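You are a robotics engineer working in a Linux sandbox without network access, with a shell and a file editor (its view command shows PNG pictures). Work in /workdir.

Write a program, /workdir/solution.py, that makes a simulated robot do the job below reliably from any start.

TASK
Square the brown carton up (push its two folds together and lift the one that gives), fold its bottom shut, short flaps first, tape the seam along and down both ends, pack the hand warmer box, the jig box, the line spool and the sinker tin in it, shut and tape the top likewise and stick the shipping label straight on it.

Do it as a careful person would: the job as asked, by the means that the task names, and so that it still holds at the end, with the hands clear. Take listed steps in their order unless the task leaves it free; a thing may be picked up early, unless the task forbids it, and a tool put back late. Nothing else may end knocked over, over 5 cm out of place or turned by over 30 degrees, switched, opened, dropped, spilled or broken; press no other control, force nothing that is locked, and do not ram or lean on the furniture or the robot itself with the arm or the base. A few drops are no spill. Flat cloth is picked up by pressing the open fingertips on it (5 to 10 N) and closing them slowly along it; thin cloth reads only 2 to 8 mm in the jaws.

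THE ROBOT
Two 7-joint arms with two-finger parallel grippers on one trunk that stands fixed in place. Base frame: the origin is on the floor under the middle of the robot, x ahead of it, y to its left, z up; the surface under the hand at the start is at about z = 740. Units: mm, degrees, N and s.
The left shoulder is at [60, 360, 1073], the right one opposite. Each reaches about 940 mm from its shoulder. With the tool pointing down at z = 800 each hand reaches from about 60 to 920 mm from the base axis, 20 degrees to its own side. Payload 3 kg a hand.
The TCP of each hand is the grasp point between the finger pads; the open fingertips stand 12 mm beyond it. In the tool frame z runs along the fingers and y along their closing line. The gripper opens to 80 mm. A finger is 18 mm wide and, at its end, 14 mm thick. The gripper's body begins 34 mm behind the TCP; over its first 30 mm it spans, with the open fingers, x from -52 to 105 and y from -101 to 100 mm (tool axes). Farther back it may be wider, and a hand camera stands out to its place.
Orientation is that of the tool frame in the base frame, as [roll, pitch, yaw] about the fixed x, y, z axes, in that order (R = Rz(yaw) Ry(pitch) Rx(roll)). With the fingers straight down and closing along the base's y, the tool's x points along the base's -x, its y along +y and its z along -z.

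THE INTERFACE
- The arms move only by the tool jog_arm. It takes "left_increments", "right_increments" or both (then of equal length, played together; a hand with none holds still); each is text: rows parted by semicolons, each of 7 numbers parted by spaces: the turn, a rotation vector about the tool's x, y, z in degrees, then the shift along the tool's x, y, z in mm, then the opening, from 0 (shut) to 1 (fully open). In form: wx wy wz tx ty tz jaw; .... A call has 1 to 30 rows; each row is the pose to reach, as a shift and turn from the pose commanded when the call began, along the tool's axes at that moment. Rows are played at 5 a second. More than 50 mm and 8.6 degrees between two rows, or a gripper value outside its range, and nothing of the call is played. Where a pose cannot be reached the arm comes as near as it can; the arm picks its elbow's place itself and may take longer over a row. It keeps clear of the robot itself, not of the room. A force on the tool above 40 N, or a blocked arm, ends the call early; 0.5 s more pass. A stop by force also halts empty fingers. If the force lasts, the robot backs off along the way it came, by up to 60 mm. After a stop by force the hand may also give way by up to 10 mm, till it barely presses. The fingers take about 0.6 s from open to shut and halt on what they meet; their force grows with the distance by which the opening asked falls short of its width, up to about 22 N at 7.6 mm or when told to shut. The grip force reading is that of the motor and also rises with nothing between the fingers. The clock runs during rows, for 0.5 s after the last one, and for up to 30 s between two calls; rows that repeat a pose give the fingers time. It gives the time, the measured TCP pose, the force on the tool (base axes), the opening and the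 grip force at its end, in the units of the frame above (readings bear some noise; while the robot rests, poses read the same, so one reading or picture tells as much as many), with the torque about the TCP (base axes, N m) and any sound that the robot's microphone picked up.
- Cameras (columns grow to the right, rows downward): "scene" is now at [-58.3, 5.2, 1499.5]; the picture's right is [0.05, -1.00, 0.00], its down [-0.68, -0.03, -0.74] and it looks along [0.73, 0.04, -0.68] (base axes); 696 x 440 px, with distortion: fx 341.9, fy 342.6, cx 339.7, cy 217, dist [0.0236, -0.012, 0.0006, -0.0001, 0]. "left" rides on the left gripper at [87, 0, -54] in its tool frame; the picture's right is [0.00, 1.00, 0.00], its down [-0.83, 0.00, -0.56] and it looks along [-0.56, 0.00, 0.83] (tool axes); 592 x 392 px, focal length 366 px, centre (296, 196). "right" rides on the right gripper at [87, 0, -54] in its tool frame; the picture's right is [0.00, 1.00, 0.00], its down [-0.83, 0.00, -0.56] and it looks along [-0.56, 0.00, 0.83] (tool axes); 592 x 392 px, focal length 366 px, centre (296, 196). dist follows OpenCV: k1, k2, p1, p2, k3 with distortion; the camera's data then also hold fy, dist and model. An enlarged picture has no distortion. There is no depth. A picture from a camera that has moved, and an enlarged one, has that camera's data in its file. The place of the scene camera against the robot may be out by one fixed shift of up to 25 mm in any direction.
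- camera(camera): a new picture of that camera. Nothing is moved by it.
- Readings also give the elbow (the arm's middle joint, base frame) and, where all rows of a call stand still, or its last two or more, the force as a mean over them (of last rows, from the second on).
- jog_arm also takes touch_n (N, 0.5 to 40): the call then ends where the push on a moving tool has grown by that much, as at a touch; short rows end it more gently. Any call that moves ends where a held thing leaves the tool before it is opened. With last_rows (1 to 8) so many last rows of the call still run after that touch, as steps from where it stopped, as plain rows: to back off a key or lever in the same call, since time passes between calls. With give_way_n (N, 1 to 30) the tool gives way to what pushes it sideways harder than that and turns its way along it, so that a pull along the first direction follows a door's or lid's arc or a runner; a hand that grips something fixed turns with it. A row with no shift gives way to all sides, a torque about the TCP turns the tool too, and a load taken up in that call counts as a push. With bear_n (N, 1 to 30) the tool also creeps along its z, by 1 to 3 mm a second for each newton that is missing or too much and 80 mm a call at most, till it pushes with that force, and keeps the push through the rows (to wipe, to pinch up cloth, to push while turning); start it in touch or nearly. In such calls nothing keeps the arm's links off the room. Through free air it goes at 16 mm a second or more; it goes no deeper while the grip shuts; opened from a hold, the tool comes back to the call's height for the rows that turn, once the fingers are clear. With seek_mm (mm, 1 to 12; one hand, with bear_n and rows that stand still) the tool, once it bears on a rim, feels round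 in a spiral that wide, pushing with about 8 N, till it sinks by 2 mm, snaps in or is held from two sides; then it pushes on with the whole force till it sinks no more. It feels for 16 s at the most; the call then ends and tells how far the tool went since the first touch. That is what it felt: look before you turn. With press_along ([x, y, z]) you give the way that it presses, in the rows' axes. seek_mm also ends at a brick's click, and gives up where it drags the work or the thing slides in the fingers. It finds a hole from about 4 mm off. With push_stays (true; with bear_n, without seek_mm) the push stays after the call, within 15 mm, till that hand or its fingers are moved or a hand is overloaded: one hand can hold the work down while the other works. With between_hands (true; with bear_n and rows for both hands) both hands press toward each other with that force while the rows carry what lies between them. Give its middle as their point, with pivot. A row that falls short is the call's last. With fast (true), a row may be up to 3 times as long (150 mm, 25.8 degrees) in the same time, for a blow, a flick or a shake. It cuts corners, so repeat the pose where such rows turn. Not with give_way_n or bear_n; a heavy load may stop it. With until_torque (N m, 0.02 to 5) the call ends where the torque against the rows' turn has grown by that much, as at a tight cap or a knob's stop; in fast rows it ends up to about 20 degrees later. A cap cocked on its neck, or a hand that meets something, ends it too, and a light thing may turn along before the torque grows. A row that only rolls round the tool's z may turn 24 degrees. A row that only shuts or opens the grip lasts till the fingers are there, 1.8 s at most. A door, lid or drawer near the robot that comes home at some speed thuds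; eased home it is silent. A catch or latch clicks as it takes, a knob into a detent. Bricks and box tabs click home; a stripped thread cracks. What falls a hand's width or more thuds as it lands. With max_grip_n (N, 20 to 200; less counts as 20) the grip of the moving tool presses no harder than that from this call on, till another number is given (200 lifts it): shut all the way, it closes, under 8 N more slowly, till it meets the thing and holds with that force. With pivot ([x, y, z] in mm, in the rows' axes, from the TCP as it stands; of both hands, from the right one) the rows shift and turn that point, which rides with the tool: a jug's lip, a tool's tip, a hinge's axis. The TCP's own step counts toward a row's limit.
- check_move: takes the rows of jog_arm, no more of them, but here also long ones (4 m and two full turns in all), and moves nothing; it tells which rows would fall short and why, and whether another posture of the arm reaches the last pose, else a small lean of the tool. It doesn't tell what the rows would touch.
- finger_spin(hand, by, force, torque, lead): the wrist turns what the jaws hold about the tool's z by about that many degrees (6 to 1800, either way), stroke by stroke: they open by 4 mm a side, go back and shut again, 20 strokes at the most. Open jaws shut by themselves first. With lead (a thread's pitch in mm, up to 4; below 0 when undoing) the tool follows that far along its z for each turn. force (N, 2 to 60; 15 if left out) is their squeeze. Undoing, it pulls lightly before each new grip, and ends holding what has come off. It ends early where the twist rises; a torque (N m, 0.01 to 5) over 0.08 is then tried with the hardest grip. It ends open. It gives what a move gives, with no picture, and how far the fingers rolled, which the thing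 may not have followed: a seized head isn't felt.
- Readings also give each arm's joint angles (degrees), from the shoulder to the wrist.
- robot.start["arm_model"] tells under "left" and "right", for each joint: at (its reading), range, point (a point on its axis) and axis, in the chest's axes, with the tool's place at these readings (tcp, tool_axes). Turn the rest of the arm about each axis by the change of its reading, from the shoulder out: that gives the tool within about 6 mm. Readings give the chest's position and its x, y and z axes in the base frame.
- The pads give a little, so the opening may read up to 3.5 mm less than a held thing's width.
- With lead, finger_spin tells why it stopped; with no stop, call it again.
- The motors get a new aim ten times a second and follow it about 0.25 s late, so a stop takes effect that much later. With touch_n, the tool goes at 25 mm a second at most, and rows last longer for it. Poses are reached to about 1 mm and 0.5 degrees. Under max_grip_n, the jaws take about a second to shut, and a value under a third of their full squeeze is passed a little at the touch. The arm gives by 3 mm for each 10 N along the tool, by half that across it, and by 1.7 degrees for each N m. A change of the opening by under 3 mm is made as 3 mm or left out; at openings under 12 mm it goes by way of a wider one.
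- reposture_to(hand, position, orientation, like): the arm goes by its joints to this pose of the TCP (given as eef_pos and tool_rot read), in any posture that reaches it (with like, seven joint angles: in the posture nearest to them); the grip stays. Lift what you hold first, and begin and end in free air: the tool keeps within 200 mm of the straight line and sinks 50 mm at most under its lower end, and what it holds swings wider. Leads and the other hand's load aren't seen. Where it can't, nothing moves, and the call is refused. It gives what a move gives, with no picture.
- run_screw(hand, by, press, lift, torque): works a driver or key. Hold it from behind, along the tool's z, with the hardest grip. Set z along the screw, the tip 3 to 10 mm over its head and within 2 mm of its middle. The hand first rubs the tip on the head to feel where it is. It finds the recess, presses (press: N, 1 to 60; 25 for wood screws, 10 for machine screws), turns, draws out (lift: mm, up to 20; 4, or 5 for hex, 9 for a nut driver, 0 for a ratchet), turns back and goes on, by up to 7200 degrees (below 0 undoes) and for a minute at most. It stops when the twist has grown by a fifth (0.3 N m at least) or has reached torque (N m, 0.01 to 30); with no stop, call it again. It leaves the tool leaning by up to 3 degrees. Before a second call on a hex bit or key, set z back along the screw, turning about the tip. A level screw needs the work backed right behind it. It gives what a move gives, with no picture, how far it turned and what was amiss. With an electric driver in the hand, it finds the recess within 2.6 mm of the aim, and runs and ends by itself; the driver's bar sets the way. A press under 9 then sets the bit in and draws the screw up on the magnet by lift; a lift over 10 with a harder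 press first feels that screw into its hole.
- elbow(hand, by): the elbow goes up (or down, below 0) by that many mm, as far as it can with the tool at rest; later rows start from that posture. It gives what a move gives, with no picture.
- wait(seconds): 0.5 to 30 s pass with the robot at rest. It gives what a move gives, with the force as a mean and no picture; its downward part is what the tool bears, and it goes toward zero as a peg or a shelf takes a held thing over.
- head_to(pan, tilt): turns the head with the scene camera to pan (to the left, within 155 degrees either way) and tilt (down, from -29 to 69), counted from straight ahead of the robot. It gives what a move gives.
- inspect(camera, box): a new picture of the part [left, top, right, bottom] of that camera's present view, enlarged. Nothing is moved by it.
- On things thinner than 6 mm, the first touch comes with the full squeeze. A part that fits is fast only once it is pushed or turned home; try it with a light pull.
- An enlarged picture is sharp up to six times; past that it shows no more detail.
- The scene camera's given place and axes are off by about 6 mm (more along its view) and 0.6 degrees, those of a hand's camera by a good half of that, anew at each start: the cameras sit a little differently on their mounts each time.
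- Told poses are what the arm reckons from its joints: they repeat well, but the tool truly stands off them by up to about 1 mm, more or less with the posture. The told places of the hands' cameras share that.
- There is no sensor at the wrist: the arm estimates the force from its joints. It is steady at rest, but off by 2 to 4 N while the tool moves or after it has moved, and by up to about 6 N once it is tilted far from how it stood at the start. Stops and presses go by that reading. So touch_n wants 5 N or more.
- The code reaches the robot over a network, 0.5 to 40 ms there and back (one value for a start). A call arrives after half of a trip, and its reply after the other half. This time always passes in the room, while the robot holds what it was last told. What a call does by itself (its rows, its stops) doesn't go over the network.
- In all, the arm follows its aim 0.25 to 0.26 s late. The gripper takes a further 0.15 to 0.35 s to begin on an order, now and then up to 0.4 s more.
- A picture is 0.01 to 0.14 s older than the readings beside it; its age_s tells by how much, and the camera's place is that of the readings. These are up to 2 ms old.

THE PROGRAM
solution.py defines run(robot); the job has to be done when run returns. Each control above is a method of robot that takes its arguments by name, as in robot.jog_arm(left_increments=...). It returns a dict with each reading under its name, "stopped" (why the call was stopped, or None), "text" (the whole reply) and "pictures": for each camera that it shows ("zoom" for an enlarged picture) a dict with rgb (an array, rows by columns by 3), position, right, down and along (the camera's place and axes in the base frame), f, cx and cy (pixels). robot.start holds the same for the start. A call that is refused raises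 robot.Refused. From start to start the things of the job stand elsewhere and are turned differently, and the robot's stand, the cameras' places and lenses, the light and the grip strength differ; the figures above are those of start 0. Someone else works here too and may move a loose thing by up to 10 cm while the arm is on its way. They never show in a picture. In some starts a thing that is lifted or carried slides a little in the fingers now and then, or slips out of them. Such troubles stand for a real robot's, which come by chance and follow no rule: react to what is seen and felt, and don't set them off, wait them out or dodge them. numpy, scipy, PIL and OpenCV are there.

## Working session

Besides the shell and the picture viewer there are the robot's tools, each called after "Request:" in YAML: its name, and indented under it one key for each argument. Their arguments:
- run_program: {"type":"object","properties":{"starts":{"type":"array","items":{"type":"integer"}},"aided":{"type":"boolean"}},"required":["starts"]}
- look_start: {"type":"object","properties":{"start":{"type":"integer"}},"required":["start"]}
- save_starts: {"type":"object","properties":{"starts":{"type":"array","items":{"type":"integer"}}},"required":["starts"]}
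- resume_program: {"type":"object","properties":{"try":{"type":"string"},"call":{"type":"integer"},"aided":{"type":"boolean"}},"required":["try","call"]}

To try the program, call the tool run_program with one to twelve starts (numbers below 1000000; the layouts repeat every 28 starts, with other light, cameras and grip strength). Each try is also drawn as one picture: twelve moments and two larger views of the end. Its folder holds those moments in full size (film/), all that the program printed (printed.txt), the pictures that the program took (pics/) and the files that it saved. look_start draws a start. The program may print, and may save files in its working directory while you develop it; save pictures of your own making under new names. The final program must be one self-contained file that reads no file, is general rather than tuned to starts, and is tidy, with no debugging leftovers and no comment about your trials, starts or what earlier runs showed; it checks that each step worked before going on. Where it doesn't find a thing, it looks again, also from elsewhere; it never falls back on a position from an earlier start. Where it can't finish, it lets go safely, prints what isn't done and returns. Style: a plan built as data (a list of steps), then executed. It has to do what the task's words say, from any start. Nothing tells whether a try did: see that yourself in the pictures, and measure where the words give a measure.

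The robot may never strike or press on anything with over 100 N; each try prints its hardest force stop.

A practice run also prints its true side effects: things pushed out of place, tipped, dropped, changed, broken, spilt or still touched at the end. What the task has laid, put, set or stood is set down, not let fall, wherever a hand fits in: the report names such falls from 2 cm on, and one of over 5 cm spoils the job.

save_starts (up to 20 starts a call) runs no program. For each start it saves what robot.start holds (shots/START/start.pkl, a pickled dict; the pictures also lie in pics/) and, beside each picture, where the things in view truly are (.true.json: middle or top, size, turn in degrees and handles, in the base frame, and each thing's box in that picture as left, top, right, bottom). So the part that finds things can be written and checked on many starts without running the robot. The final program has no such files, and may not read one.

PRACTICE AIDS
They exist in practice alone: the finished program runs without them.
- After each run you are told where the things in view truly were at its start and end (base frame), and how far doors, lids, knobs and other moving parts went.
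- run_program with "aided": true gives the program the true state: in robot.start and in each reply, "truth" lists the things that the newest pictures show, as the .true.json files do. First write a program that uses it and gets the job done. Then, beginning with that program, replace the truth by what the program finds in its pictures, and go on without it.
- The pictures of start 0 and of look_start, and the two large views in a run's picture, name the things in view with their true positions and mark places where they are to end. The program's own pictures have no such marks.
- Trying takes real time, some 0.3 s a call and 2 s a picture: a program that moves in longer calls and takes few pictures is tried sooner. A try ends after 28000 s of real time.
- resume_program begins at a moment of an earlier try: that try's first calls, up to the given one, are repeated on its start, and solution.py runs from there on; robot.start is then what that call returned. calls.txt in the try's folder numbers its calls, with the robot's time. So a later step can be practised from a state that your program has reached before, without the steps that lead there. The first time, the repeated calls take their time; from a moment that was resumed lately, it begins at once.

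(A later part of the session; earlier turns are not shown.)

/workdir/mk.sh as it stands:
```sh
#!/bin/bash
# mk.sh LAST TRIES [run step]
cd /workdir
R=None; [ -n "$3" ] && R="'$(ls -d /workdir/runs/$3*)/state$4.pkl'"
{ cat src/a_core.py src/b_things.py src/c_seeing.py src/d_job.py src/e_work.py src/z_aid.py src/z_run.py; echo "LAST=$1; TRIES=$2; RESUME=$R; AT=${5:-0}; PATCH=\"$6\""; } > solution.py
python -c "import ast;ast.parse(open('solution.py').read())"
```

```bash
cd /workdir; sed -n 150,599p src/a_core.py
```

```text
def rod(start, end, radius):
    """A row of balls (x, y, z, radius)."""
    count = int(math.dist(start, end) / radius) + 2
    return np.column_stack([np.linspace(start, end, count), np.full(count, radius)])


LINK_BALLS = [
    rod((0, 0, 120), (0, 0, 316), 65),
    np.vstack([rod((0, -50, 0), (0, 50, 0), 62), rod((-82.5, 0, 60), (-82.5, 0, 270), 56)]),
    np.vstack([rod((0, 0, -110), (0, 0, 0), 62), rod((0, -40, 0), (0, 40, 0), 52)]),
    np.vstack([rod((0, 0, 0), (-88, 0, 0), 52), rod((-88, 0, -35), (-88, 0, 55), 48)])]
LINK_COUNT = sum(map(len, LINK_BALLS))


def hand_balls(jaw):
    side = 40 * jaw + 7
    return np.vstack([
        rod((0, -80, -55), (0, 80, -55), 23), rod((0, -75, -85), (0, 75, -85), 26),
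        rod((30, 0, -70), (88, 0, -64), 19), rod((-36, 0, -58), (-36, 0, -70), 18),
        rod((0, side, -30), (0, side, 3), 10), rod((0, -side, -30), (0, -side, 3), 10)])


def placed(balls, p, R):
    return np.column_stack([p + balls[:, :3] @ R.T, balls[:, 3]])


class Arm:
    """Kinematics of one arm; joint angles come in rows of seven."""

    def __init__(self, hand):
        self.side = 1 if hand == "right" else -1
        self.signs = vec(self.side, 1, self.side, 1, self.side, 1, self.side)
        self.shoulder = vec(60, -360 * self.side, 1073)

    def chain(self, joints):
        """Frames of the upper arm, the forearm, the two wrist links and the tool."""
        q = np.radians(np.atleast_2d(joints)) * self.signs
        shoulder = np.tile(self.shoulder, (len(q), 1))
        upper = rots(Z, q[:, 0]) @ rots(Y, q[:, 1]) @ rots(Z, q[:, 2])
        elbow = shoulder + upper @ vec(82.5, 0, 316)
        fore = upper @ rots(Y, q[:, 3])
        wrist = elbow + fore @ vec(-82.5, 0, 384)
        rolled = fore @ rots(Z, q[:, 4])
        bent = rolled @ rots(Y, q[:, 5])
        return [(shoulder, upper), (elbow, fore), (wrist, rolled), (wrist, bent),
                (wrist + bent @ vec(-88, 0, 207), bent @ rots(Z, q[:, 6]))]

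    def tool(self, joints):
        p, R = self.chain(joints)[-1]
        return Pose(p[0], R[0])

    def balls(self, joints, tool_balls):
        """Centres (postures x balls x 3) and radii of balls that cover the arm."""
        parts = LINK_BALLS + [tool_balls]
        centres = [p[:, None] + part[:, :3] @ R.transpose(0, 2, 1)
                   for (p, R), part in zip(self.chain(joints), parts)]
        return np.concatenate(centres, 1), np.concatenate([part[:, 3] for part in parts])

    def ease(self, joints):
        """Degrees left to a joint limit, a stretched arm, a straight wrist or a low elbow."""
        q = np.atleast_2d(joints)
        (shoulder, _), (elbow, _), (wrist, _) = self.chain(q)[:3]
        reach = np.linalg.norm(wrist - shoulder, axis=1)
        along = (wrist - shoulder) / reach[:, None]
        out, up = elbow - shoulder, Z - along * along[:, 2:]
        swivel = np.degrees(np.arctan2((np.cross(up, out) * along).sum(1), (up * out).sum(1)))
        swivel *= self.side
        return np.min([np.minimum(q - LIMITS[:, 0], LIMITS[:, 1] - q).min(1), q[:, 3] - 30,
                       (718 - reach) * 0.5, q[:, 5] * 1.3 + 2, (95 - swivel) * 0.6, (swivel + 65) * 0.6], axis=0)

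    def postures(self, pose, step=3):
        """All the joint angles that reach a pose, in steps of the last joint."""
        q7 = np.radians(np.arange(*LIMITS[6], step)) * self.side
        bent = pose.R @ rots(Z, -q7)
        reach = pose.p - bent @ vec(-88, 0, 207) - self.shoulder
        a, b = math.hypot(82.5, 316), math.hypot(82.5, 384)
        with np.errstate(invalid="ignore"):
            q4 = np.arccos(((reach ** 2).sum(1) - a * a - b * b) / (2 * a * b))
            q4 += math.atan2(82.5, 316) + math.atan2(82.5, 384)
            across = 82.5 * np.cos(q4) - 316 * np.sin(q4) - 82.5
            ahead = 82.5 * np.sin(q4) + 316 * np.cos(q4) + 384
            seen = np.einsum("nji,nj->ni", bent, reach)
            q5 = np.arcsin(-seen[:, 1] / across)
        keep = np.tile(np.flatnonzero(np.isfinite(q5)), 2)
        if not len(keep):
            return np.zeros((0, 7))
        q5 = np.where(np.arange(len(keep)) < len(keep) / 2, q5[keep], np.pi - q5[keep])
        q4, q7, seen = q4[keep], q7[keep], seen[keep]
        q6 = np.arctan2(across[keep] * np.cos(q5), ahead[keep]) - np.arctan2(seen[:, 0], seen[:, 2])
        upper = bent[keep] @ rots(Y, -q6) @ rots(Z, -q5) @ rots(Y, -q4)
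        q1 = np.arctan2(upper[:, 1, 2], upper[:, 0, 2])
        q2 = np.arccos(np.clip(upper[:, 2, 2], -1, 1))
        q3 = np.arctan2(upper[:, 2, 1], -upper[:, 2, 0])
        back = np.abs(q1) > np.pi / 2
        q = np.degrees([q1 + np.pi * back, np.where(back, -q2, q2), q3 + np.pi * back, q4, q5, q6])
        q = np.column_stack([wrap(q.T), np.degrees(q7)]) * self.signs
        return q[self.ease(q) > 0]

    def follow(self, joints, poses):
        """Tracks (postures x poses x 7) of least joint motion through poses, and their misses."""
        q = np.array(np.atleast_2d(joints), float)
        tracks, miss = [q], np.zeros(len(q))
        for start, end in zip(poses, poses[1:]):
            for pose in between(start, end, 20, 5) + [end]:
                (shoulder, upper), (elbow, fore), (wrist, rolled), (_, bent), (p, R) = self.chain(q)
                turn = np.radians(q[:, 0]) * self.side
                axes = np.stack([np.tile(Z, (len(q), 1)),
                                 np.column_stack([-np.sin(turn), np.cos(turn), 0 * turn]),
                                 upper[:, :, 2], fore[:, :, 1], fore[:, :, 2], rolled[:, :, 1],
                                 bent[:, :, 2]], 1) * self.signs[:, None]
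                levers = p[:, None] - np.stack([shoulder] * 3 + [elbow, wrist, wrist, p], 1)
                jac = np.concatenate([np.cross(axes, levers) / 300, axes], 2)
                spin = Rotation.from_matrix(pose.R @ R.transpose(0, 2, 1)).as_rotvec()
                error = np.concatenate([(pose.p - p) / 300, spin], 1)
                normal = jac.transpose(0, 2, 1) @ jac + 1e-3 * np.eye(6)
                q = q + np.degrees(jac @ np.linalg.solve(normal, error[..., None]))[..., 0]
            miss = np.maximum(miss, np.abs(error).max(1) * 300)
            tracks.append(q)
        return np.stack(tracks, 1), miss


ARMS = {hand: Arm(hand) for hand in HANDS}
ROOM = [Box(vec(-90, 0, 1000), np.eye(3), vec(130, 150, 620)),
        Box(vec(1400, 0, 1200), np.eye(3), vec(270, 2000, 800)),
        Box(vec(900, 1030, 500), np.eye(3), vec(500, 500, 450)),
        Box(vec(900, -1500, 500), np.eye(3), vec(500, 500, 450))]

# The carton's flaps are folded out of the way as the hands go, so the links may come nearer to it.
CARTON, FOLDED_AWAY = "carton", 25.0


def other(hand):
    return HANDS[hand == "left"]


def clearances(centres, radii, boxes):
    """Gaps (... x obstacles) from sets of balls to the table and to each box."""
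    gaps = [centres[..., 2] - TABLE] + [box.distance(centres) for box in boxes]
    return np.stack([(gap - radii).min(-1) for gap in gaps], -1)


def gap_to(balls, boxes):
    return min(((box.distance(balls[:, :3]) - balls[:, 3]).min() for box in boxes), default=math.inf)


def ball_gap(first, first_radii, second, second_radii):
    squares = ((first ** 2).sum(-1)[..., None] + (second ** 2).sum(-1)[..., None, :]
               - 2 * first @ np.swapaxes(second, -1, -2))
    return (np.sqrt(np.maximum(squares, 0)) - first_radii[:, None] - second_radii).min((-1, -2))


def joint_line(start, end, step=3.0):
    return np.linspace(start, end, int(np.abs(end - start).max() / step) + 2)


def search_path(start, goal, free, rng):
    """A list of postures joined by free lines in joint space, or None."""
    trees = [([start], [None]), ([goal], [None])]

    def grow(tree, target, reach):
        nodes, parents = tree
        near = int(np.linalg.norm(np.array(nodes) - target, axis=1).argmin())
        way = target - nodes[near]
        node = nodes[near] + way * min(1, reach / max(np.abs(way).max(), 1e-9))
        if not free(nodes[near], node):
            return False
        nodes.append(node)
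        parents.append(near)
        return True

    def branch(tree):
        index, way = len(tree[0]) - 1, []
        while index is not None:
            way.append(tree[0][index])
            index = tree[1][index]
        return way

    for attempt in range(1500):
        grown, joined = trees[attempt % 2], trees[1 - attempt % 2]
        target = start + (goal - start) * rng.random() + rng.normal(0, 15 + attempt / 25, 7)
        target = np.clip(target, LIMITS[:, 0] + 8, LIMITS[:, 1] - 8)
        if grow(grown, target, 40) and grow(joined, grown[0][-1], 400):
            way = branch(trees[0])[::-1] + branch(trees[1])[1:]
            break
    else:
        return None
    short = [start]
    while len(way) > 1:
        way = way[next(k for k in range(len(way) - 1, 0, -1) if k == 1 or free(way[0], way[k])):]
        short.append(way[0])
    return short


# ---------------------------------------------------------------- moving the robot

class Mover:
    """Plays poses on the robot, and plans postures and free paths among known obstacles."""

    def __init__(self, robot):
        self.robot = robot
        self.last = robot.start
        self.heard = []
        self.obstacles = {}
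        self.load = dict.fromkeys(HANDS)
        self.aim = {hand: self.measured(hand).opened(min(1.0, self.gap(hand) / 80)) for hand in HANDS}
        self.rng = np.random.default_rng(0)

    def measured(self, hand):
        R = Rotation.from_euler("xyz", self.last[hand + "_tool_rot"], degrees=True).as_matrix()
        return Pose(vec(*self.last[hand + "_eef_pos"]), R)

    def joints(self, hand):
        return vec(*self.last[hand + "_joint angles"])

    def force(self, hand):
        return vec(*self.last[hand + "_contact_force"])

    def gap(self, hand):
        return self.last[hand + "_finger_gap"]

    def note(self, reply):
        self.last = reply
        self.heard += [line for line in reply["text"].split("\n") if line.startswith("heard")]

    def has_heard(self, sound):
        return any(sound in line for line in self.heard)

    def settle(self, hands):
        for hand in hands:
            self.aim[hand] = self.measured(hand).opened(self.aim[hand].jaw)

    def wait(self, seconds):
        self.note(self.robot.wait(seconds=seconds))

    def move(self, step=45, turn=8, touch=None, **ways):
        """Moves hands through their poses, in step with each other; True if a touch ended it."""
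        rows = {hand: [] for hand in ways}
        reached = {hand: self.aim[hand] for hand in ways}
        for poses in zip(*ways.values()):
            legs = {hand: between(reached[hand], pose, step, turn) for hand, pose in zip(ways, poses)}
            count = max(map(len, legs.values()))
            for hand, leg in legs.items():
                rows[hand] += leg + leg[-1:] * (count - len(leg))
                reached[hand] = leg[-1]
        for first in range(0, len(rows[next(iter(ways))]), 30):
            if self.play({hand: way[first:first + 30] for hand, way in rows.items()}, touch):
                return True
        return False

    def play(self, rows, touch):
        request = {} if touch is None else {"touch_n": touch}
        for hand, way in rows.items():
            p, R, _ = self.aim[hand]
            numbers = [[*Rotation.from_matrix(R.T @ row.R).as_rotvec(degrees=True),
                        *R.T @ (row.p - p), row.jaw] for row in way]
            request[hand + "_increments"] = "; ".join(
                " ".join("%.3f" % number for number in row) for row in numbers)
        self.note(self.robot.jog_arm(**request))
        for hand, way in rows.items():
            self.aim[hand] = way[-1]
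        stopped = self.last["stopped"]
        if stopped and "as much as was asked" in stopped:
            self.settle(rows)
            return True
        if stopped:
            self.settle(HANDS if "limit" in stopped else rows)
            raise Trouble(stopped.split("(the")[0])
        for hand in rows:
            slack = 8 + 0.6 * np.linalg.norm(self.force(hand))
            measured = self.measured(hand)
            if (np.linalg.norm(measured.p - self.aim[hand].p) > slack
                    or angle_between(measured.R, self.aim[hand].R) > 6):
                self.settle([hand])
                raise Trouble("the %s hand fell short of its pose" % hand)
        return False

    def shift(self, hand, by, **options):
        return self.move(**{hand: [self.aim[hand].moved(by)]}, **options)

    def grip(self, **jaws):
        """Sets openings and gives the fingers their time."""
        if any(self.aim[hand].jaw != jaw for hand, jaw in jaws.items()):
            self.move(**{hand: [self.aim[hand].opened(jaw)] * 4 for hand, jaw in jaws.items()})

    def boxes(self, ignore=()):
        return ROOM + [box for name, boxes in self.obstacles.items() if name not in ignore
                       for box in boxes]

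    def tool_balls(self, hand, jaw=None):
        balls = hand_balls(self.aim[hand].jaw if jaw is None else jaw)
        return balls if self.load[hand] is None else np.vstack([balls, self.load[hand]])

    def body(self, hand, joints=None):
        joints = self.joints(hand) if joints is None else joints
        return ARMS[hand].balls(joints, self.tool_balls(hand))

    def tracks(self, hand, poses, keep=8):
        """The best few joint tracks through poses, as (worth, margin, track)."""
        arm = ARMS[hand]
        starts = arm.postures(poses[0])
        if not len(starts):
            return []
        tracks, miss = arm.follow(starts, poses)
        flat = tracks.reshape(-1, 7)
        centres, radii = arm.balls(flat, hand_balls(0))
        links = centres[:, :LINK_COUNT], radii[:LINK_COUNT]
        room = np.minimum(clearances(*links, self.boxes(ignore=(CARTON,))).min(-1),
                          clearances(*links, self.boxes()).min(-1) + FOLDED_AWAY)
        margin = np.minimum(arm.ease(flat), room - 5).reshape(len(starts), -1).min(1)
        margin -= np.maximum(miss - 3, 0) * 5
        worth = (np.minimum(margin, 22) + 0.15 * margin
                 - 0.025 * np.abs(starts - self.joints(hand)).max(1))
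        return [(worth[k], margin[k], tracks[k]) for k in np.argsort(-worth)[:keep]]

    def choose(self, **ways):
        """Margin and first postures for hands that are to pass through their poses together."""
        options = {hand: self.tracks(hand, poses, 14) for hand, poses in ways.items()}
        bodies = {hand: [self.body(hand, track) for _, _, track in found]
                  for hand, found in options.items()}
        best = (-math.inf, -math.inf, None)
        for picks in itertools.product(*(range(len(found)) for found in options.values())):
            chosen = {hand: options[hand][k] for hand, k in zip(ways, picks)}
            worth = sum(option[0] for option in chosen.values())
            margin = min(option[1] for option in chosen.values())
            if len(ways) == 2:
                (first, first_radii), (second, second_radii) = (
                    bodies[hand][k] for hand, k in zip(ways, picks))
                links = slice(LINK_COUNT)
                apart = min(ball_gap(first[:, links], first_radii[links], second, second_radii).min(),
                            ball_gap(first, first_radii, second[:, links], second_radii[links]).min())
                apart -= 35
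                worth, margin = worth + min(apart, 25), min(margin, apart)
            if worth > best[0]:
                best = (worth, margin, {hand: option[2][0] for hand, option in chosen.items()})
        return best[1:]

    def path(self, hand, goal):
        """A short free path to a posture, or None."""
        start, boxes = self.joints(hand), self.boxes()
        others, other_radii = self.body(other(hand))

        def gaps(joints):
            centres, radii = self.body(hand, joints)
            apart = ball_gap(centres, radii, others[0], other_radii) - 30
            ahead = centres[:, LINK_COUNT:, 0].min(1) - 150
            return np.column_stack([clearances(centres, radii, boxes), apart, ahead])

        ends = gaps([start, goal])
        need = np.minimum(ends, 45) - 3

        def free(first, second):
            line = joint_line(first, second)
            away = np.stack([np.abs(line - end).max(1) for end in (start, goal)])
            allowed = np.minimum(need[:, None] + 0.7 * np.maximum(away - 6, 0)[..., None], 42)
            return bool((gaps(line) >= allowed.min(0)).all())

        def length(way):
            joints = np.vstack([joint_line(a, b) for a, b in zip(way, way[1:])])
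            tool = ARMS[hand].chain(joints)[-1][0]
            return 10 * len(joints) + np.linalg.norm(np.diff(tool, axis=0), axis=1).sum()

        if ends[1, -2] < -12:
            return None
        if free(start, goal):
            return [start, goal]
        ways = [search_path(start, goal, free, self.rng) for _ in range(4)]
        return min((way for way in ways if way), key=length, default=None)

    def travel(self, hand, goal):
        """Takes an arm to a posture through free air; False if there is no way."""
        for _ in range(3):
            way = self.path(hand, goal)
            if way is None:
                return False
            try:
                for first, second in zip(way, way[1:]):
                    for joints in joint_line(first, second, 50)[1:]:
                        self.reposture(hand, joints)
                return True
            except self.robot.Refused:
                continue
        return False

    def reposture(self, hand, joints):
        pose = ARMS[hand].tool(joints)
        self.note(self.robot.reposture_to(
            hand=hand, position=pose.p.tolist(), like=joints.tolist(),
            orientation=Rotation.from_matrix(pose.R).as_euler("xyz", degrees=True).tolist()))
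        self.aim[hand] = pose.opened(self.aim[hand].jaw)
        if self.last["stopped"]:
            self.settle([hand])
            raise Trouble(self.last["stopped"].split("(the")[0])

    def park(self, *hands):
        """Takes arms out to their own sides, clear of the head's view, their cameras on the work."""
        for hand in hands + hands[:-1]:
            pose = look_pose(vec(620, -40, 820), 70 * ARMS[hand].side, 680, 54)
            if np.linalg.norm(self.aim[hand].p - pose.p) > 5:
                self.travel(hand, self.choose(**{hand: [pose]})[1][hand])

    def begin(self, **ways):
        """Brings hands to their first poses, in postures from which the others can be reached."""
        margin, postures = self.choose(**ways)
        if margin < -8:
            raise NoWay("the poses are out of reach")
        self.grip(**{hand: poses[0].jaw for hand, poses in ways.items() if poses[0].jaw is not None})
        for hand, goal in postures.items():
            if not self.travel(hand, goal):
                self.park(other(hand))
                if not self.travel(hand, goal):
                    raise NoWay("there is no free way for the %s hand" % hand)
        for hand, poses in ways.items():
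            if np.linalg.norm(self.aim[hand].p - poses[0].p) > 1:
                if not self.travel(hand, postures[hand]):
                    raise NoWay("there is no free way for the %s hand" % hand)

    def perform(self, script, ready=False):
        """Plays a script: a list of dicts, each the arguments of a move, or a wait."""
        if not ready:
            self.begin(**outline(script))
            script = script[1:]
        for line in script:
            if "wait" in line:
                self.wait(line["wait"])
            elif self.move(**line):
                raise Trouble("a hand ran into something")


def outline(script):
    """A few poses of each hand that stand for a script; its first line holds the first poses."""
    ways = {hand: list(poses) for hand, poses in script[0].items()}
    for line in script[1:]:
        count = max(len(line.get(hand, ())) for hand in HANDS)
        for k in sorted({round(k) for k in np.linspace(0, count - 1, 2 + count // 4)} if count else ()):
            for hand, way in ways.items():
                way.append(line[hand][k] if hand in line else way[-1])
    return ways


def sweep(script):
    """The balls that the hands pass through in a script."""
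    return np.vstack([placed(hand_balls(pose.jaw), pose.p, pose.R)
                      for line in script for hand in HANDS for pose in line.get(hand, ())])


def footprint(box):
    """Low balls that cover the ground under a box."""
    spans = [np.linspace(-half, half, int(half / 12) + 2) for half in box.half[:2] - 10]
    points = box.centre + np.array(list(itertools.product(*spans, [0]))) @ box.R.T
    return np.column_stack([points[:, :2], np.tile((TABLE + 15, 14), (len(points), 1))])
```

```bash
cd /workdir; cat src/d_job.py src/f_run.py
```

```text
# ---------------------------------------------------------------- knowing where things are

class Form(NamedTuple):
    """How the carton is: its middle's height, its corners' angle and its upper flaps' angles."""
    z: float
    corner: float = 90.0
    long: float = 0.0
    short: float = 0.0


FLAT = Form(LYING, 2.0)
TABLE_MIDDLE = vec(720, -180, TABLE)


class Bench:
    """The things on the table, kept up to date by looking."""

    def __init__(self, robot):
        self.mover = Mover(robot)
        self.eyes = Eyes(self.mover)
        self.table = None
        self.spots, self.tipped = {}, {}
        self.carton, self.form, self.flaps = None, FLAT, np.zeros(4)
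        self.expected, self.heading_for, self.extent = FLAT, None, None

    def on_table(self, point):
        """How far a point is from the table's edges."""
        return cv2.pointPolygonTest(self.table, (float(point[0]), float(point[1])), True)

    @staticmethod
    def boxes(name, spot):
        if name in ITEMS:
            return item_boxes(ITEMS[name], spot)
        return {GUN: gun_boxes, FEEDER: feeder_boxes, LABEL: label_boxes}[name](spot)

    def note(self, name, spot):
        self.spots[name], boxes = spot, self.boxes(name, spot)
        if name in self.tipped:
            turn = yawed(spot.yaw) @ self.tipped[name].rest @ yawed(-spot.yaw)
            middle = spot.level(KINDS[name].z).p
            boxes = [Box(spot.p + turn @ (box.centre - middle), turn @ box.R, box.half) for box in boxes]
        self.mover.obstacles[name] = boxes

    def forget(self, name):
        for known in (self.spots, self.tipped, self.mover.obstacles):
            known.pop(name, None)

    def in_sight(self, name, point, view):
        """Whether a point is on the table, and not behind one of the things that have many colours."""
        ray = np.linspace(point, view.p, 200)
        return self.on_table(point) > 0 and all(
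            box.distance(ray).all() for key in {LEAFLET, GUN, CARTON} - {name}
            for box in self.mover.obstacles.get(key, ()))

    def patches(self, name, views):
        """Places that have a thing's colour, the largest of each view first."""
        kind = self.tipped.get(name, KINDS[name])
        return [point for view in views for point in view.blobs(kind.looks.own, kind.z + kind.patches[0, 2], 150)[:20]
                if self.in_sight(name, point, view)]

    def candidates(self, name, views):
        """Places where a thing shows: where it was, or else near a patch of its colour."""
        kind = self.tipped.get(name, KINDS[name])
        if name in self.spots:
            yield fit_kind(views, kind, [self.spots[name]], 0.15)
        if name == LABEL:
            feeder = self.spots[FEEDER]
            yield fit_kind(views, kind, [Spot(feeder.p - heading(feeder.yaw + turn) * 31, feeder.yaw + turn)
                                         for turn in kind.turns], 0.2)
            return
        for point in self.patches(name, views)[:5]:
            spot = fit_kind(views, kind, kind.guesses(point), 0.2)
            if spot and any(self.in_sight(name, spot.p, view) for view in views):
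                yield spot

    def locate(self, name, views):
        """Notes where a thing is; False if the views don't show it."""
        for spot in filter(None, self.candidates(name, views)):
            if name != LABEL or math.dist(spot.p[:2], self.spots[FEEDER].p[:2]) < 50:
                before, period = self.spots.get(name, spot).yaw, self.tipped.get(name, KINDS[name]).turns.stop
                self.note(name, spot._replace(yaw=before + wrap(spot.yaw - before, period)))
                return True
        return False

    def look_from(self, hand, target, yaw, distance, slants=(15, 30, 45)):
        """Takes a hand's camera to where it sees a point, as near to the asked way as the arm allows."""
        poses = [look_pose(target, yaw + turn, distance, slant)
                 for turn in (0, 25, -25, 50, -50, 80, -80) for slant in slants]
        margins = []
        for pose in poses:
            room = gap_to(placed(self.mover.tool_balls(hand), pose.p, pose.R), self.mover.boxes())
            margins.append(min(self.mover.choose(**{hand: [pose]})[0], room - 25))
            if margins[-1] > 10:
                break
        self.mover.begin(**{hand: [poses[int(np.argmax(margins))]]})
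        return self.eyes.whole(hand)

    def outlooks(self):
        """Views of the table from the head, from the hands at its sides, and from the hands above it."""
        self.mover.park(*HANDS)
        yield [self.eyes.zoom("scene", TABLE_MIDDLE, 480)]
        yield [*map(self.eyes.whole, HANDS)]
        for y in (200, 0, -250, -550):
            hand = HANDS[y < -100]
            for x in (760, 560):
                with contextlib.suppress(NoWay):
                    yield [self.look_from(hand, vec(x, y, TABLE), 0, 450)]

    def find(self, name):
        """Searches the table for a thing's colour, and looks closely at what has it."""
        for views in self.outlooks():
            for point in self.patches(name, views)[:2]:
                with contextlib.suppress(NoWay):
                    if self.examine(name, point):
                        return
        raise Trouble("the %s is nowhere to be seen" % name)

    def examine(self, name, point):
        """Tells from two sides whether a thing is near a point, and how it rests there."""
        views = [self.look_from(HANDS[int(point[1] < -100)], point, yaw, 360, (25, 40)) for yaw in (50, -50)]
        if name == LABEL:
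            return self.locate(name, views)
        points = [point] + [near for near in self.patches(name, views) if math.dist(near, point) < 170][:4]
        kinds = rests(name)
        fits = [fit_rigid(views, kind, kind.guesses(*points)) for kind in kinds]
        best = int(np.argmax([found.score * (1.05 if k == 0 else 1) for k, found in enumerate(fits)]))
        if DEV: print('rests',*['%.0f/%.2f/%.2f'%f[1:] for f in fits],end=' ')
        if fits[best].wrong > 0.07 or fits[best].seen < 0.2:
            return False
        self.forget(name)
        if best:
            self.tipped[name] = kinds[best]
        self.note(name, Spot(vec(*fits[best].values[:2], kinds[best].z), wrap(fits[best].values[2])))
        return True

    def glance(self):
        """Notes the things that have been moved since they were last seen."""
        views = [self.eyes.zoom("scene", TABLE_MIDDLE, 480)]
        for name, spot in list(self.spots.items()):
            if self.locate(name, views) and np.linalg.norm(self.spots[name].p - spot.p) < 8:
                self.note(name, spot)

    def fit_carton(self, views, form, spots, firm=0.0):
        flaps = self.flaps if form == self.form else [form.long, form.short] * 2
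        loose = form.z != LYING and form.long < 80
        stiffness = (firm, firm, firm, 5 if form.z == LYING else 200) + (15 if loose else 2000,) * 4
        return fit(views, CARD, lambda values: carton_model(form.z, values),
                   [(*spot.p[:2], spot.yaw, form.corner, *flaps) for spot in spots],
                   (5, 5, 2, 2, 5, 5, 5, 5), 1.5, stiffness)

    def note_carton(self, form, values):
        x, y, yaw, corner, *flaps = values
        self.carton = Spot(vec(x, y, form.z), wrap(yaw - 100, 180) + 100)
        self.form, self.flaps = form._replace(corner=corner), vec(*flaps)
        self.expected = self.form
        self.block_carton(form.z, values)

    def block_carton(self, z, values):
        """Keeps the arms off the carton; between spread flaps they may come down to its rim."""
        solids = carton_model(z, values)
        self.extent = box_round(np.concatenate(solids), yawed(values[2]))
        flaps = [box_round(flap, frame(flap[2] - flap[0], x=flap[1] - flap[0])) for flap in solids[1::3]]
        walls = box_round(np.concatenate(solids[::3]), yawed(values[2]))
        self.mover.obstacles[CARTON] = [walls, *flaps] if max(values[4:]) < -20 else [self.extent]

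    def expect(self, form, spot=None):
        """Tells what the next move is to make of the carton."""
        self.expected, self.heading_for = form, (spot or self.carton).level(form.z)

    def arrive(self):
        """Takes it that the move did so, till the next look."""
        spot, form = self.heading_for, self.expected
        self.block_carton(form.z, (*spot.p[:2], spot.yaw, form.corner, *[form.long, form.short] * 2))

    def see_carton(self):
        """Measures the carton, with the hands out of the way, as it was or as it was to become."""
        self.mover.park(*HANDS)
        spots = [self.heading_for, self.carton]
        views = self.eyes.look((spots[0].p + spots[1].p) / 2 + Z * 30, 260)
        if not self.settle_carton(views, spots):
            views = [self.eyes.zoom("scene", TABLE_MIDDLE, 480), *map(self.eyes.whole, HANDS)]
            spots = [Spot(point + heading(yaw) * 75 * cosd(self.form.corner), yaw)
                     for point in views[0].blobs(CARD.own, TABLE + 50, 15000) if self.on_table(point) > 0
                     for yaw in range(10, 190, 15)]
            if not (spots and self.settle_carton(views, spots)):
                raise Trouble("the carton isn't as it should be")
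        return views

    def settle_carton(self, views, spots):
        """Notes the carton if it shows near one of the spots."""
        found, form = max(((self.fit_carton(views, form, spots), form) for form in {self.form, self.expected}),
                          key=lambda pair: pair[0].score)
        if DEV: self.mover.robot.say('fit %.0f %.2f %.3f'%found[1:])
        if found.wrong > 0.05 or found.seen < 0.5:
            return False
        self.note_carton(form, found.values)
        self.heading_for = self.carton
        return True

    def carton_unmoved(self):
        views = self.eyes.look(self.carton.p + Z * 30, 260)
        x, y, yaw, *_ = self.fit_carton(views, self.form, [self.carton], 30).values
        return math.dist((x, y), self.carton.p[:2]) < 9 and abs(yaw - self.carton.yaw) < 4

    def find_flat_carton(self, views):
        guesses = [Spot(point + heading(yaw) * 75, yaw) for point in views[0].blobs(CARD.own, TABLE, 20000)
                   if self.on_table(point) > 50 for yaw in (70, 90, 110)]
        found = guesses and self.fit_carton(views, FLAT, guesses)
        if found and found.wrong < 0.05 and found.seen > 0.6:
            self.note_carton(FLAT, found.values)
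            self.heading_for = self.carton
        return self.carton is not None

    def survey(self):
        """Finds everything, and learns how the cameras truly sit from seeing it from several sides."""
        mover, eyes = self.mover, self.eyes
        mover.obstacles["unseen"] = [standing_box(TABLE_MIDDLE, 0, 700, 1400, 90),
                                     standing_box(TABLE_MIDDLE + X * 360, 0, 300, 1400, 380)]
        mover.park(*HANDS)
        eyes.turn_head(-6, 44)
        views = [eyes.zoom("scene", TABLE_MIDDLE, 480)]
        self.table, mover.obstacles[LEAFLET] = table_outline(views[0]), leaflet_box(views[0])
        if not (self.find_flat_carton(views) or any(map(self.find_flat_carton, self.outlooks()))):
            raise Trouble("the carton is nowhere to be seen")
        for name in KINDS:
            if not self.locate(name, views):
                self.find(name)
        del mover.obstacles["unseen"]
        items = np.mean([self.spots[name].p for name in ITEMS], 0)
        flat, gun = self.carton.at(-75).copy(), self.spots[GUN].p
        flat[2] = TABLE
        views += [eyes.zoom("scene", point, 220) for point in (items, flat, gun)]
        for hand, target, yaws in (("left", 0.7 * items + 0.3 * flat, (60, -80)),
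                                   ("right", 0.8 * flat + 0.2 * items, (80, -60)), ("right", gun, (0,))):
            views += [self.look_from(hand, target, yaw, 400) for yaw in yaws]
            if hand == "left":
                mover.park(hand)
        eyes.errors.update(camera_errors([(view, *seen) for view in views for seen in self.sightings(view)]))
        for view in views:
            view.correct(eyes.errors[view.camera])
        self.table, mover.obstacles[LEAFLET] = table_outline(views[0]), leaflet_box(views[0])
        self.note_carton(FLAT, self.fit_carton(views, FLAT, [self.carton]).values)
        for name, spot in list(self.spots.items()):
            if not self.locate(name, [view for view in views if view.shows(spot.p, 30)]):
                self.find(name)

    def sightings(self, view):
        """Names and seeming places of the things that a view shows well."""
        for name, spot in self.spots.items():
            corners = np.vstack([box.corners() for box in self.boxes(name, spot)])
            if name != FEEDER and all(view.shows(corner) for corner in corners):
                seen = fit_kind([view], KINDS[name], [spot])
                if seen:
                    yield name, seen.p
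        if np.mean([view.shows(corner) for corner in flat_box(self.carton).corners()]) > 0.7:
            found = self.fit_carton([view], FLAT, [self.carton])
            if found.wrong < 0.05:
                yield CARTON, vec(*found.values[:2], TABLE + 5)


def run(robot):
    job = Job(robot)
    for number, (title, action, *arguments) in enumerate(PLAN):
        for attempt in range(ATTEMPTS):
            try:
                if attempt:
                    job.recover()
                action(job, *arguments)
                break
            except (Trouble, robot.Refused) as trouble:
                print("%s: %s" % (title, trouble))
        else:
            job.give_up()
            print("Not done: " + "; ".join(step[0] for step in PLAN[number:]))
            return
    job.mover.park(*HANDS)
    print("The carton is packed, taped and labelled.")
```

```bash
cd /workdir; cat src/z_run.py src/z_aid.py; cat dev/st.py dev/ed.py dev/lg.sh; cat dev/all28.py
```

```text
import pickle,traceback,time,os
TN={GUN:'blue tape gun'}
class Dev(Job):
    def note(s,name,spot):
        Job.note(s,name,spot); t=s.mover.robot.now.get(TN.get(name,name)) if "now" in s.mover.robot.__dict__ else None
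        if t: s.mover.robot.say('SEEN',name,(spot.p-t['centre']).round(1),round(wrap(spot.yaw-t['yaw']-90*(name in(LABEL,FEEDER)),KINDS[name].turns.stop),1))
    def note_carton(s,form,values):
        Job.note_carton(s,form,values); T=s.mover.robot.recent(); e=''
        t=T.get('brown carton')
        if t:
            o=vec(*t['centre']); a=Spot(o,t['yaw']%180)
            if form.z!=LYING: o=o+a.across*76.75*np.sign((s.carton.p-o)@a.across)
            e='err %s %.1f'%((s.carton.p-o)[:2].round(1),wrap(s.carton.yaw-a.yaw,180))
        msg='  C %s %s'%(' '.join('%.0f'%v for v in values),e)+' '+angles(T)
        s.mover.robot.say(msg)
    def see_carton(s):
        s.lv=Job.see_carton(s); return s.lv
    def bare_places(s):
        b=Job.bare_places(s); v=s.lv[0]; o=[]
        for a in (-60,60):
            xs=np.arange(-60,61.); sat=np.array([v.saturation([s.carton.at(a+d,x,53) for d in (-4,0,4)]) for x in xs]); m=sat>np.percentile(sat,20)+.14
            o.append('%.0f/%d'%(xs[m].mean(),m.sum()) if m.any() else '-')
        print('off',*o,end=' '); return b
KEEP=('table','spots','carton','form','flaps','expected','heading_for','site','gun_home','reserved','held','grasp','extent','gun_at_home','gun_seen','label_hold','label_laid','packed','tipped')
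def dump(v):
    if isinstance(v,tuple) and hasattr(v,'_fields'): return ('NT',type(v).__name__,[dump(x) for x in v])
    if isinstance(v,dict): return {k:dump(x) for k,x in v.items()}
    if isinstance(v,list): return [dump(x) for x in v]
    return v
def undump(v):
    if isinstance(v,tuple) and len(v)==3 and isinstance(v[0],str) and v[0]=='NT': return globals()[v[1]](*[undump(x) for x in v[2]])
    if isinstance(v,dict): return {k:undump(x) for k,x in v.items()}
    if isinstance(v,list): return [undump(x) for x in v]
    return v
def run(robot):
    r=Log(robot); first=0
    if RESUME:
        S=undump(pickle.load(open(RESUME,'rb'))); first=S['k']; r.n=S['n']
        r.start=dict(robot.start,pictures=S['pics'])
    job=Dev(r); job.mover.job=job; r.job=job
    if RESUME:
        for a in ('carton','heading_for'):
            if S['job'][a] and S['job'][a].p[2]==794: S['job'][a]=S['job'][a].level(UPRIGHT)
        for a in ('form','expected'):
            if S['job'][a].z==794: S['job'][a]=S['job'][a]._replace(z=UPRIGHT)
        job.__dict__.update({a:b for a,b in S['job'].items() if b is not None}); job.mover.obstacles=S['obs']; job.mover.load=S['load']; job.mover.aim=S['aim']; job.eyes.errors=S['err']
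        if job.carton: job.block_carton(job.form.z,(*job.carton.p[:2],job.carton.yaw,job.form.corner,*job.flaps))
        if AT:
            r.n=abs(AT); job.mover.aim={h:job.mover.measured(h).opened(min(1,job.mover.gap(h)/80)) for h in HANDS}
        job.eyes.frames['scene']=View('scene',S['head'],None); job.eyes.frames['scene'].correct(S['err']['scene']); r.head=S['head']
        exec(PATCH)
    for k,(title,action,*args) in enumerate(PLAN):
        if k<first: continue
        pickle.dump(dump(dict(k=k,n=r.n,job={a:getattr(job,a,None) for a in KEEP},obs=job.mover.obstacles,load=job.mover.load,aim=job.mover.aim,err=job.eyes.errors,pics=r.start['pictures'],head=r.head)),open('state%d.pkl'%k,'wb'))
        if k>LAST: break
        r.say('STEP',k,title); t0=time.time(); n0=r.n
        for attempt in range(TRIES):
            try:
                if attempt or (AT>0 and k==first): job.recover()
                action(job,*args); break
            except (Trouble,robot.Refused) as e: print('  TROUBLE #%d'%r.n,title,e); r.say('TROUBLE',e)
            except Exception: print(traceback.format_exc()[-700:]); return
        else:
            if GIVEUP: job.give_up()
            return
        print('%d@%d'%(k,n0),*sorted(set(h[7:].replace('a ','') for h in job.mover.heard)),*([job.site.p[:2],round(job.site.yaw)] if k==1 else []),end='; '); job.mover.heard.clear()
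_play=Mover.play
def _p(s,rows,touch):
    r=_play(s,rows,touch); j=getattr(s,'job',None)
    if j and j.held['right']==GUN and 'right' in rows and GUNLOG:
        c=j.carton; f=lambda h:(h.p+h.R@j.grasp.R.T@(ROLLER-j.grasp.p)-c.at(up=53))@np.column_stack([c.along,c.across,Z])
        F=s.force('right')@np.column_stack([c.along,c.across,Z])
        if np.linalg.norm(f(s.aim['right']))<170: print('   ro',f(s.measured('right')).round().astype(int),'aim',f(s.aim['right']).round().astype(int),'F',F.round().astype(int),'g',s.gap('right'),*[l[7:] for l in s.last['text'].split('\n') if l.startswith('heard')])
    return r
Mover.play=_p
GUNLOG=False; GIVEUP=False
DEV=True


# ---- development only
class Log:
    STD=('time','left_','right_','left joints','right joints','chest','head pan','stops so far')
    def __init__(s,robot):
        s._r=robot; s.start=robot.start; s.Refused=robot.Refused; s.f=open('log.txt','w'); s.n=0; s.truth={}; s.hist=[]; s.mv={}; s.head=None; s.see(robot.start)
    def see(s,r):
        if 'truth' in r:
            t=r['truth']; t=t['things'] if isinstance(t,dict) else t
            for x in t:
                o=s.mv.setdefault(x['name'],x)
                if 'carton' not in x['name'] and 'centre' in x and x['name'] not in s.held() and (math.dist(o['centre'],x['centre'])>3 or abs(wrap(o['yaw']-x['yaw']))>3): s.mv[x['name']]=x; s.say('MOVED',x['name'],*x['centre'],x['yaw'])
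            s.truth.update({x['name']:x for x in t}); s.now={x['name']:x for x in t}; s.hist.append((s.n,s.now))
    def held(s): return [{GUN:'blue tape gun'}.get(n,n) for n in s.job.held.values()] if 'job' in s.__dict__ else []
    def recent(s):
        return {k:v for n,T in s.hist if n>s.n-3 for k,v in T.items()}
    def say(s,*a): s.f.write('# '+' '.join(str(x) for x in a)+'\n'); s.f.flush()
    def __getattr__(s,k):
        fn=getattr(s._r,k)
        def call(**kw):
            try: r=fn(**kw)
            except s.Refused as e:
                s.say('REFUSED',k,str(e)[:200]); raise
            s.n+=1; s.see(r)
            if k=='camera' and kw['camera']=='scene': s.head=r['pictures']['scene']
            f=lambda v,k=1:','.join('%.0f'%(x*k) for x in v)
            st=' '.join('%s %s F%s g%.0f'%(h[0].upper(),f(r[h+'_eef_pos']),f(r[h+'_contact_force']),r[h+'_finger_gap']) for h in ('left','right')) if 'left_eef_pos' in r else ''
            ex=''
            if k=='reposture_to': ex='%s q%s d%.0f'%(kw['hand'][0],f(kw['like']),np.abs(vec(*r[kw['hand']+'_joint angles'])-kw['like']).max())
            elif k=='jog_arm': ex=' '.join('%s%d q%s'%(h[0],kw[h+'_increments'].count(';')+1,f(r[h+'_joint angles'])) for h in HANDS if h+'_increments' in kw)
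            else: ex=str(kw)
            s.f.write('%d t%.0f %s %s | %s | %s\n'%(s.n,r.get('time',0),k[:3],ex,st,' / '.join(l for l in r['text'].split('\n') if not l.startswith(s.STD))[:260])); s.f.flush()
            return r
        return call
def st(m,tag=''):
    r=m.last; f=lambda v,k=1:','.join('%.0f'%(x*k) for x in v)
    print(tag,'#%d'%m.robot.n,*['%s %s F%s g%.1f'%(h[0].upper(),f(r[h+'_eef_pos']),f(r[h+'_contact_force']),r[h+'_finger_gap']) for h in HANDS],*[h[7:] for h in m.heard]); m.heard.clear()
def angles(T):
    out=[]
    for k,v in T.items():
        if 'now' in v and abs(v['now'])>1.5 and 'wall' not in k: out.append('%s=%.0f'%(''.join(w[0] for w in k.split()[2:]),v['now']))
    if 'brown carton inside' in T: out.append('in=%d,%d,%d/%d'%(*T['brown carton inside'].get('top'),T['brown carton inside'].get('yaw')))
    return ' '.join(sorted(out))
def dproj(pic,P):
    d=np.asarray(P,float)-vec(*pic['position']); z=d@vec(*pic['along'])
    return pic['cx']+pic['f']*(d@vec(*pic['right']))/z,pic['cy']+pic['f']*(d@vec(*pic['down']))/z
def peek(m,P,half=200):
    if not hasattr(m,'pic0'): m.pic0=m.robot.camera(camera='scene')['pictures']['scene']
    pic=m.pic0; u,v=dproj(pic,P); w=half*pic['f']/np.linalg.norm(P-vec(*pic['position'])); h=w*.64
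    m.robot.inspect(camera='scene',box=[int(u-w),int(v-h),int(u+w),int(v+h)]); return m.robot.now
import sys,glob; sys.path.insert(0,'/workdir')
exec(open('/workdir/solution.py').read())
class Fake:
    Refused=Exception
    def __init__(s,start): s.start=start; s.now={}
    def say(s,*a): pass
def load(run,k):
    S=undump(pickle.load(open(glob.glob('/workdir/runs/%s*/state%d.pkl'%(run,k))[0],'rb')))
    st=pickle.load(open('/workdir/shots/6/start.pkl','rb')); st['pictures']=S['pics']
    job=Job(Fake(st)); job.__dict__.update(S['job']); job.mover.obstacles=S['obs']; job.eyes.errors=S['err']
    return job
def pic(f):
    import json; from PIL import Image
    d=json.load(open(f[:-4]+'.json')); d['rgb']=np.array(Image.open(f).convert('RGB')); return d
def edit(path,*pairs):
    path='/workdir/src/'+path+'.py'; s=open(path).read()
    for a,b in pairs:
        assert s.count(a)==1,(s.count(a),a)
        s=s.replace(a,b)
    open(path,'w').write(s)
def cut(path,start,end,new=''):
    path='/workdir/src/'+path+'.py'; s=open(path).read()
    assert s.count(start)==1,(s.count(start),start)
    i=s.index(start); j=s.index(end,i+1) if end else len(s)
    open(path,'w').write(s[:i]+new+s[j:])
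#!/bin/bash
# lg.sh run from to : compact log
awk -v a=$2 -v b=$3 '/^[0-9]/{n=$1} n>=a&&n<=b' /workdir/runs/$1*/log.txt | grep -v "^# sat \|^[0-9]* t[0-9]* \(rep\|ins\|cam\)\|${4:-^# SEEN}" | sed 's/ q[-0-9,]*//g; s/ t[0-9]* jog//; s/(the readings.*//; s/ | $//' | cut -c1-170
exec(open('/workdir/dev/st.py').read())
from lay import layout
import multiprocessing as mp
def make(s):
    st=pickle.load(open('/workdir/shots/%d/start.pkl'%s,'rb')); job=Job(Fake(st)); L=layout(s)
    v=job.eyes.frames['scene']; job.table=table_outline(v)
    x,y,a=L['c']; job.note_carton(FLAT,(x,y,a+90,2,0,0,0,0)); job.heading_for=job.carton
    f=x-187+14; c=Spot(vec(x,y,0),a)
    job.table=np.float32([c.at(u,w)[:2] for u,w in ((-173,-560+y),(-173,930+y),(500,930+y),(500,-560+y))])
    for k,n in (('warmer','hand warmer box'),('jig','jig box'),('spool','line spool'),('tin','sinker tin'),('gun',GUN)):
        if k in L: job.note(n,Spot(vec(*L[k][:2],KINDS[n].z),L[k][2]))
    if GUN not in job.spots: job.note(GUN,Spot(vec(x,y-380,769),0))
    T={t['name']:t for c in ('scene','left','right') for t in __import__('json').load(open('/workdir/shots/%d/pics/000_%s.true.json'%(s,c)))['things']}
    t=T['shipping label']; lab=Spot(vec(*t['centre']),t['yaw']+90); job.note(LABEL,lab); job.note(FEEDER,Spot(lab.at(26),lab.yaw).level(777.5))
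    return job
def one(s):
    job=make(s); t0=time.time(); o='%2d c%s f%s'%(s,job.carton.p[:2].round(),job.spots[FEEDER].p[:2].round())
    try:
        job.choose_site(); S=job.site; o+=' site %d,%d,%d m%.0f'%(*S.p[:2],S.yaw,job.margin(*work_scripts(S)))
        p,off,e=job.squaring_place(); o+=' sq %s %d'%((p.p-job.carton.p)[:2].round() if e else '-',off)
        m,sp=job.standing_place(p.level(LYING)); o+=' st %.0f %s'%(m,sp and round(sp.p[1]-S.p[1]))
        m,ly=job.lying_place(S); sp=job.standing_place(ly)[1]; o+=' ly %.0f %d'%(m,sp.p[1]-S.p[1])
        job.note_carton(Form(UPRIGHT),(*sp.p[:2],S.yaw,90,0,0,0,0)); o+=' sl %.0f'%job.slide_leans(S)[0]
        job.note_carton(Form(UPRIGHT,90,90,90),(*S.p[:2],S.yaw-5,90,90,90,90,90)); sp,side=job.label_place()
        o+=' label %s %s%d'%('-' if sp is job.carton else '%d,%d,%d'%(*sp.p[:2],sp.yaw),side[0][0],side[1])
    except Trouble as e: o+=' TROUBLE %s'%e
    return o+' %.0fs'%(time.time()-t0)
if __name__=='__main__':
    for o in mp.Pool(2).imap(one,eval(sys.argv[1])): print(o,flush=True)
```

```bash
cd /workdir; ./mk.sh 99 5; cat runs/074_start9/printed.txt | cut -c1-900; grep -n "^def \|^[A-Z_, ]* = " src/b_things.py | cut -c1-150
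```

```text
0@0; 1@31 [590. -60.] 118; 2@31; 3@107; 4@128; 5@148; slip [-0.6  0.   0.5] 1.5 -0.8 -0.6 -0.3 -0.2 -6.7 -0.2 off -2/48 -2/47 6@161 snap; 7@230; 8@257; 9@278;   TROUBLE #300 bend the long top flaps apart stopped in row 4 (left hand): the force on the tool passed its limit at 40 N 
10@295; 11@343; 12@374; 13@405; 14@433; 15@463; 16@480;   TROUBLE #506 tape the top the poses are out of reach
  TROUBLE #533 tape the top the poses are out of reach
  TROUBLE #560 tape the top stopped in row 4 (right hand): the held thing left the tool; the commanded pose is now the measured one
rests 6366/0.62/0.24 15456/0.87/0.00 9089/0.67/0.21 11517/0.75/0.11 rests 9147/0.69/0.09 13292/0.78/0.00 10918/0.70/0.09 9650/0.71/0.06 rests 10920/0.80/0.05 15569/0.92/0.00 14496/0.83/0.04 12609/0.88/0.04 rests 11529/0.82/0.04 15266/0.92/0.00 15379/0.85/0.04 12670/0.88/0.03 rests 11562/0.76/0.11 14608/0.88/0.01 13716/0.75/0.12 14266/0.90/0.04 rests 11376/0.82/0.04 14883/0.90/0.00 14846/0.82/0.05 12291/0.85/0.03 rests 10339/0.73/0.03 11333/0.71/0.03 12178/0.72/0.09 10371/0.71/0.02 rests 8619/0.67/0.09 12645/0.73/0.00 8752/0.61/0.13 9792/0.69/0.08 rests 2323/0.15/0.00 1680/0.17/0.00 3588/0.18/0.00 1536/0.20/0.01   TROUBLE #696 tape the top the tape gun is nowhere to be seen
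  TROUBLE #732 tape the top the tape gun is nowhere to be seen
5:HALF_LENGTH, HALF_WIDTH = 103.5, 78.5
6:LONG_CREASE, SHORT_CREASE, FLAP = 51.0, 47.0, 76.0
7:LYING, INVERTED, UPRIGHT = TABLE + 78.5, TABLE + 126.0, TABLE + 52.0
8:LABEL_HEIGHT, LABEL_LENGTH, LABEL_WIDTH = TABLE + 75.0, 114.0, 76.0
9:LABEL_FREE, LABEL_OFFSET = 98.0, 30.0
45:ITEMS = {"hand warmer box": Item(80, 52, 34, False, "orange", 0),
49:GRIP_DEPTH = 12.0
52:ROLLER, ROLLER_RADIUS, GUN_WIDTH = vec(141.5, -50.5, 0), 12.0, 22.0
53:HANDLE, ROLL, ROLL_WIDTH = vec(-48, -18, -2.5), vec(37, 7.5, 0), 50.0
54:GUN_GRASPS = [Pose(HANDLE + Z * 10.5, frame(vec(sind(lean), 0, -cosd(lean)), y=Y * side))
56:GUN_GRASP = GUN_GRASPS[0]
57:GUN_BALLS = np.vstack([rod((-140, -18, 0), (-20, -18, 0), 19), rod((100, -28, 0), ROLLER, 22),
61:def gun_boxes(gun):
67:def feeder_boxes(feeder):
71:def label_boxes(label):
75:def item_boxes(item, spot):
82:def flat_box(flat):
86:def lying_box(carton):
90:def carton_box(carton, flaps=FLAP, spread=0.0):
97:def together(pairs, **options):
102:def fold_block(flat, offset, lean, back=0.0, up=0.0):
104:    R = frame(-Z * cosd(lean) - flat.along * sind(lean), x=flat.along)
109:def fold_lift(flat, offset, angle, back=0.0, up=0.0):
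111:    R = frame(-Z * cosd(10) + flat.along * sind(10), y=flat.along)
117:def approach_folds(flat, offset, first):
124:def raise_fold(flat, pushed, offset, first):
140:def squaring_script(flat, offset, first):
145:def squaring_room(flat, offset, first):
151:def drag_script(start, end):
159:def flap_pinch(carton, pitch, up, jaw=0.0):
163:    R = frame(-out * cosd(23) - carton.along * sind(23), x=-carton.along)
169:def set_down_script(end):
174:def stand_script(start, end):
183:def carry_script(start, end):
190:def tumble_script(start, end):
199:            R = frame(push * cosd(tilt) + lean * sind(tilt), x=-lean)
209:def on_flap(crease, inward, angle, radius, R, gap):
223:def short_flaps_script(carton, first=0.0):
237:def leaning_apart(carton, side, lean, tilt=10.0):
243:def long_flaps_script(carton, first=0.0):
256:def spread_script(carton, long, most):
267:                R = frame(-Z * cosd(12) - out * sind(12), x=out)
278:def top_press(carton, along, across, R, jaw, up=0.0):
284:def seam_hold(carton, up):
286:    R = frame(-Z * cosd(16) - carton.along * sind(16), x=carton.along)
290:def side_hold(carton, up):
296:def gun_pose(carton, grasp, along, up, lean, push=(0.0, 0.0)):
298:    R = frame(np.cross(Z, carton.along), x=carton.along * sind(lean) - Z * cosd(lean))
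305:END, TAIL = HALF_LENGTH + ROLLER_RADIUS, -47.0
306:FIRST_LEAN, SEAM_LEAN, LAST_LEAN = -5.0, 25.0, -68.0
309:def tape_start_script(carton, grasp):
318:def tape_press_script(carton, grasp, push):
323:def tape_run_script(carton, grasp):
360:def cut_script(carton, grasp, further=0.0):
366:def tape_end_script(carton, grasp):
372:def taping_script(carton, grasp):
377:def slid(grasp, along, up, pitch):
382:def gun_load(grasp):
386:def overturned(grasp):
391:def is_overturned(grasp):
395:OVERTURNED_GRASPS = [overturned(slid(GUN_GRASPS[k], -10, -6, 0)) for k in (1, 0, 2)]
398:def gun_grasp_pose(gun, grasp, roll):
399:    R = rot(Z, gun.yaw) @ rot(X, 180 * is_overturned(grasp))
403:def turning_scripts(handle, side):
416:def slide_script(start, end, leans, squeeze=3.0):
421:            R = frame(-carton.along * side * sind(lean) - Z * cosd(lean), x=-Z)
431:def topple_script(hand, middle, thickness, way, side):
447:def draw_script(hand, top, shift, yaw, lean):
449:    R = rot(Z, yaw) @ rot(Y, lean) @ DOWN
457:def item_grasp(item, spot, turn, roll):
459:    R = rot(Z, spot.yaw + turn) @ rot(X, roll) @ DOWN
463:def item_load(item):
468:def packing_pose(carton, item):
472:    R = rot(Z, place.yaw + yaw) @ rot(X, roll) @ rot(Y, pitch) @ DOWN
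477:def packing_script(carton, item):
482:def label_pose(tip, ahead, tilt, side, jaw):
484:    R = frame(ahead * cosd(tilt) - Z * sind(tilt), x=np.cross(Z, ahead) * side)
488:def peel_script(label, hand, side):
499:def held_label(along, aside, turn, droop=0.0):
501:    R = rot(X, droop) @ rot(Y, turn)
505:def label_laid(carton, side, hold, slope):
514:def dab(carton, along, up, jaw):
515:    R = frame(carton.along * sind(20) - Z * cosd(20), x=-carton.along)
519:def facing(carton, hand):
524:def lay_script(carton, hand, side, hold=(0, 0, 0)):
536:def dab_script(carton, hand):
```

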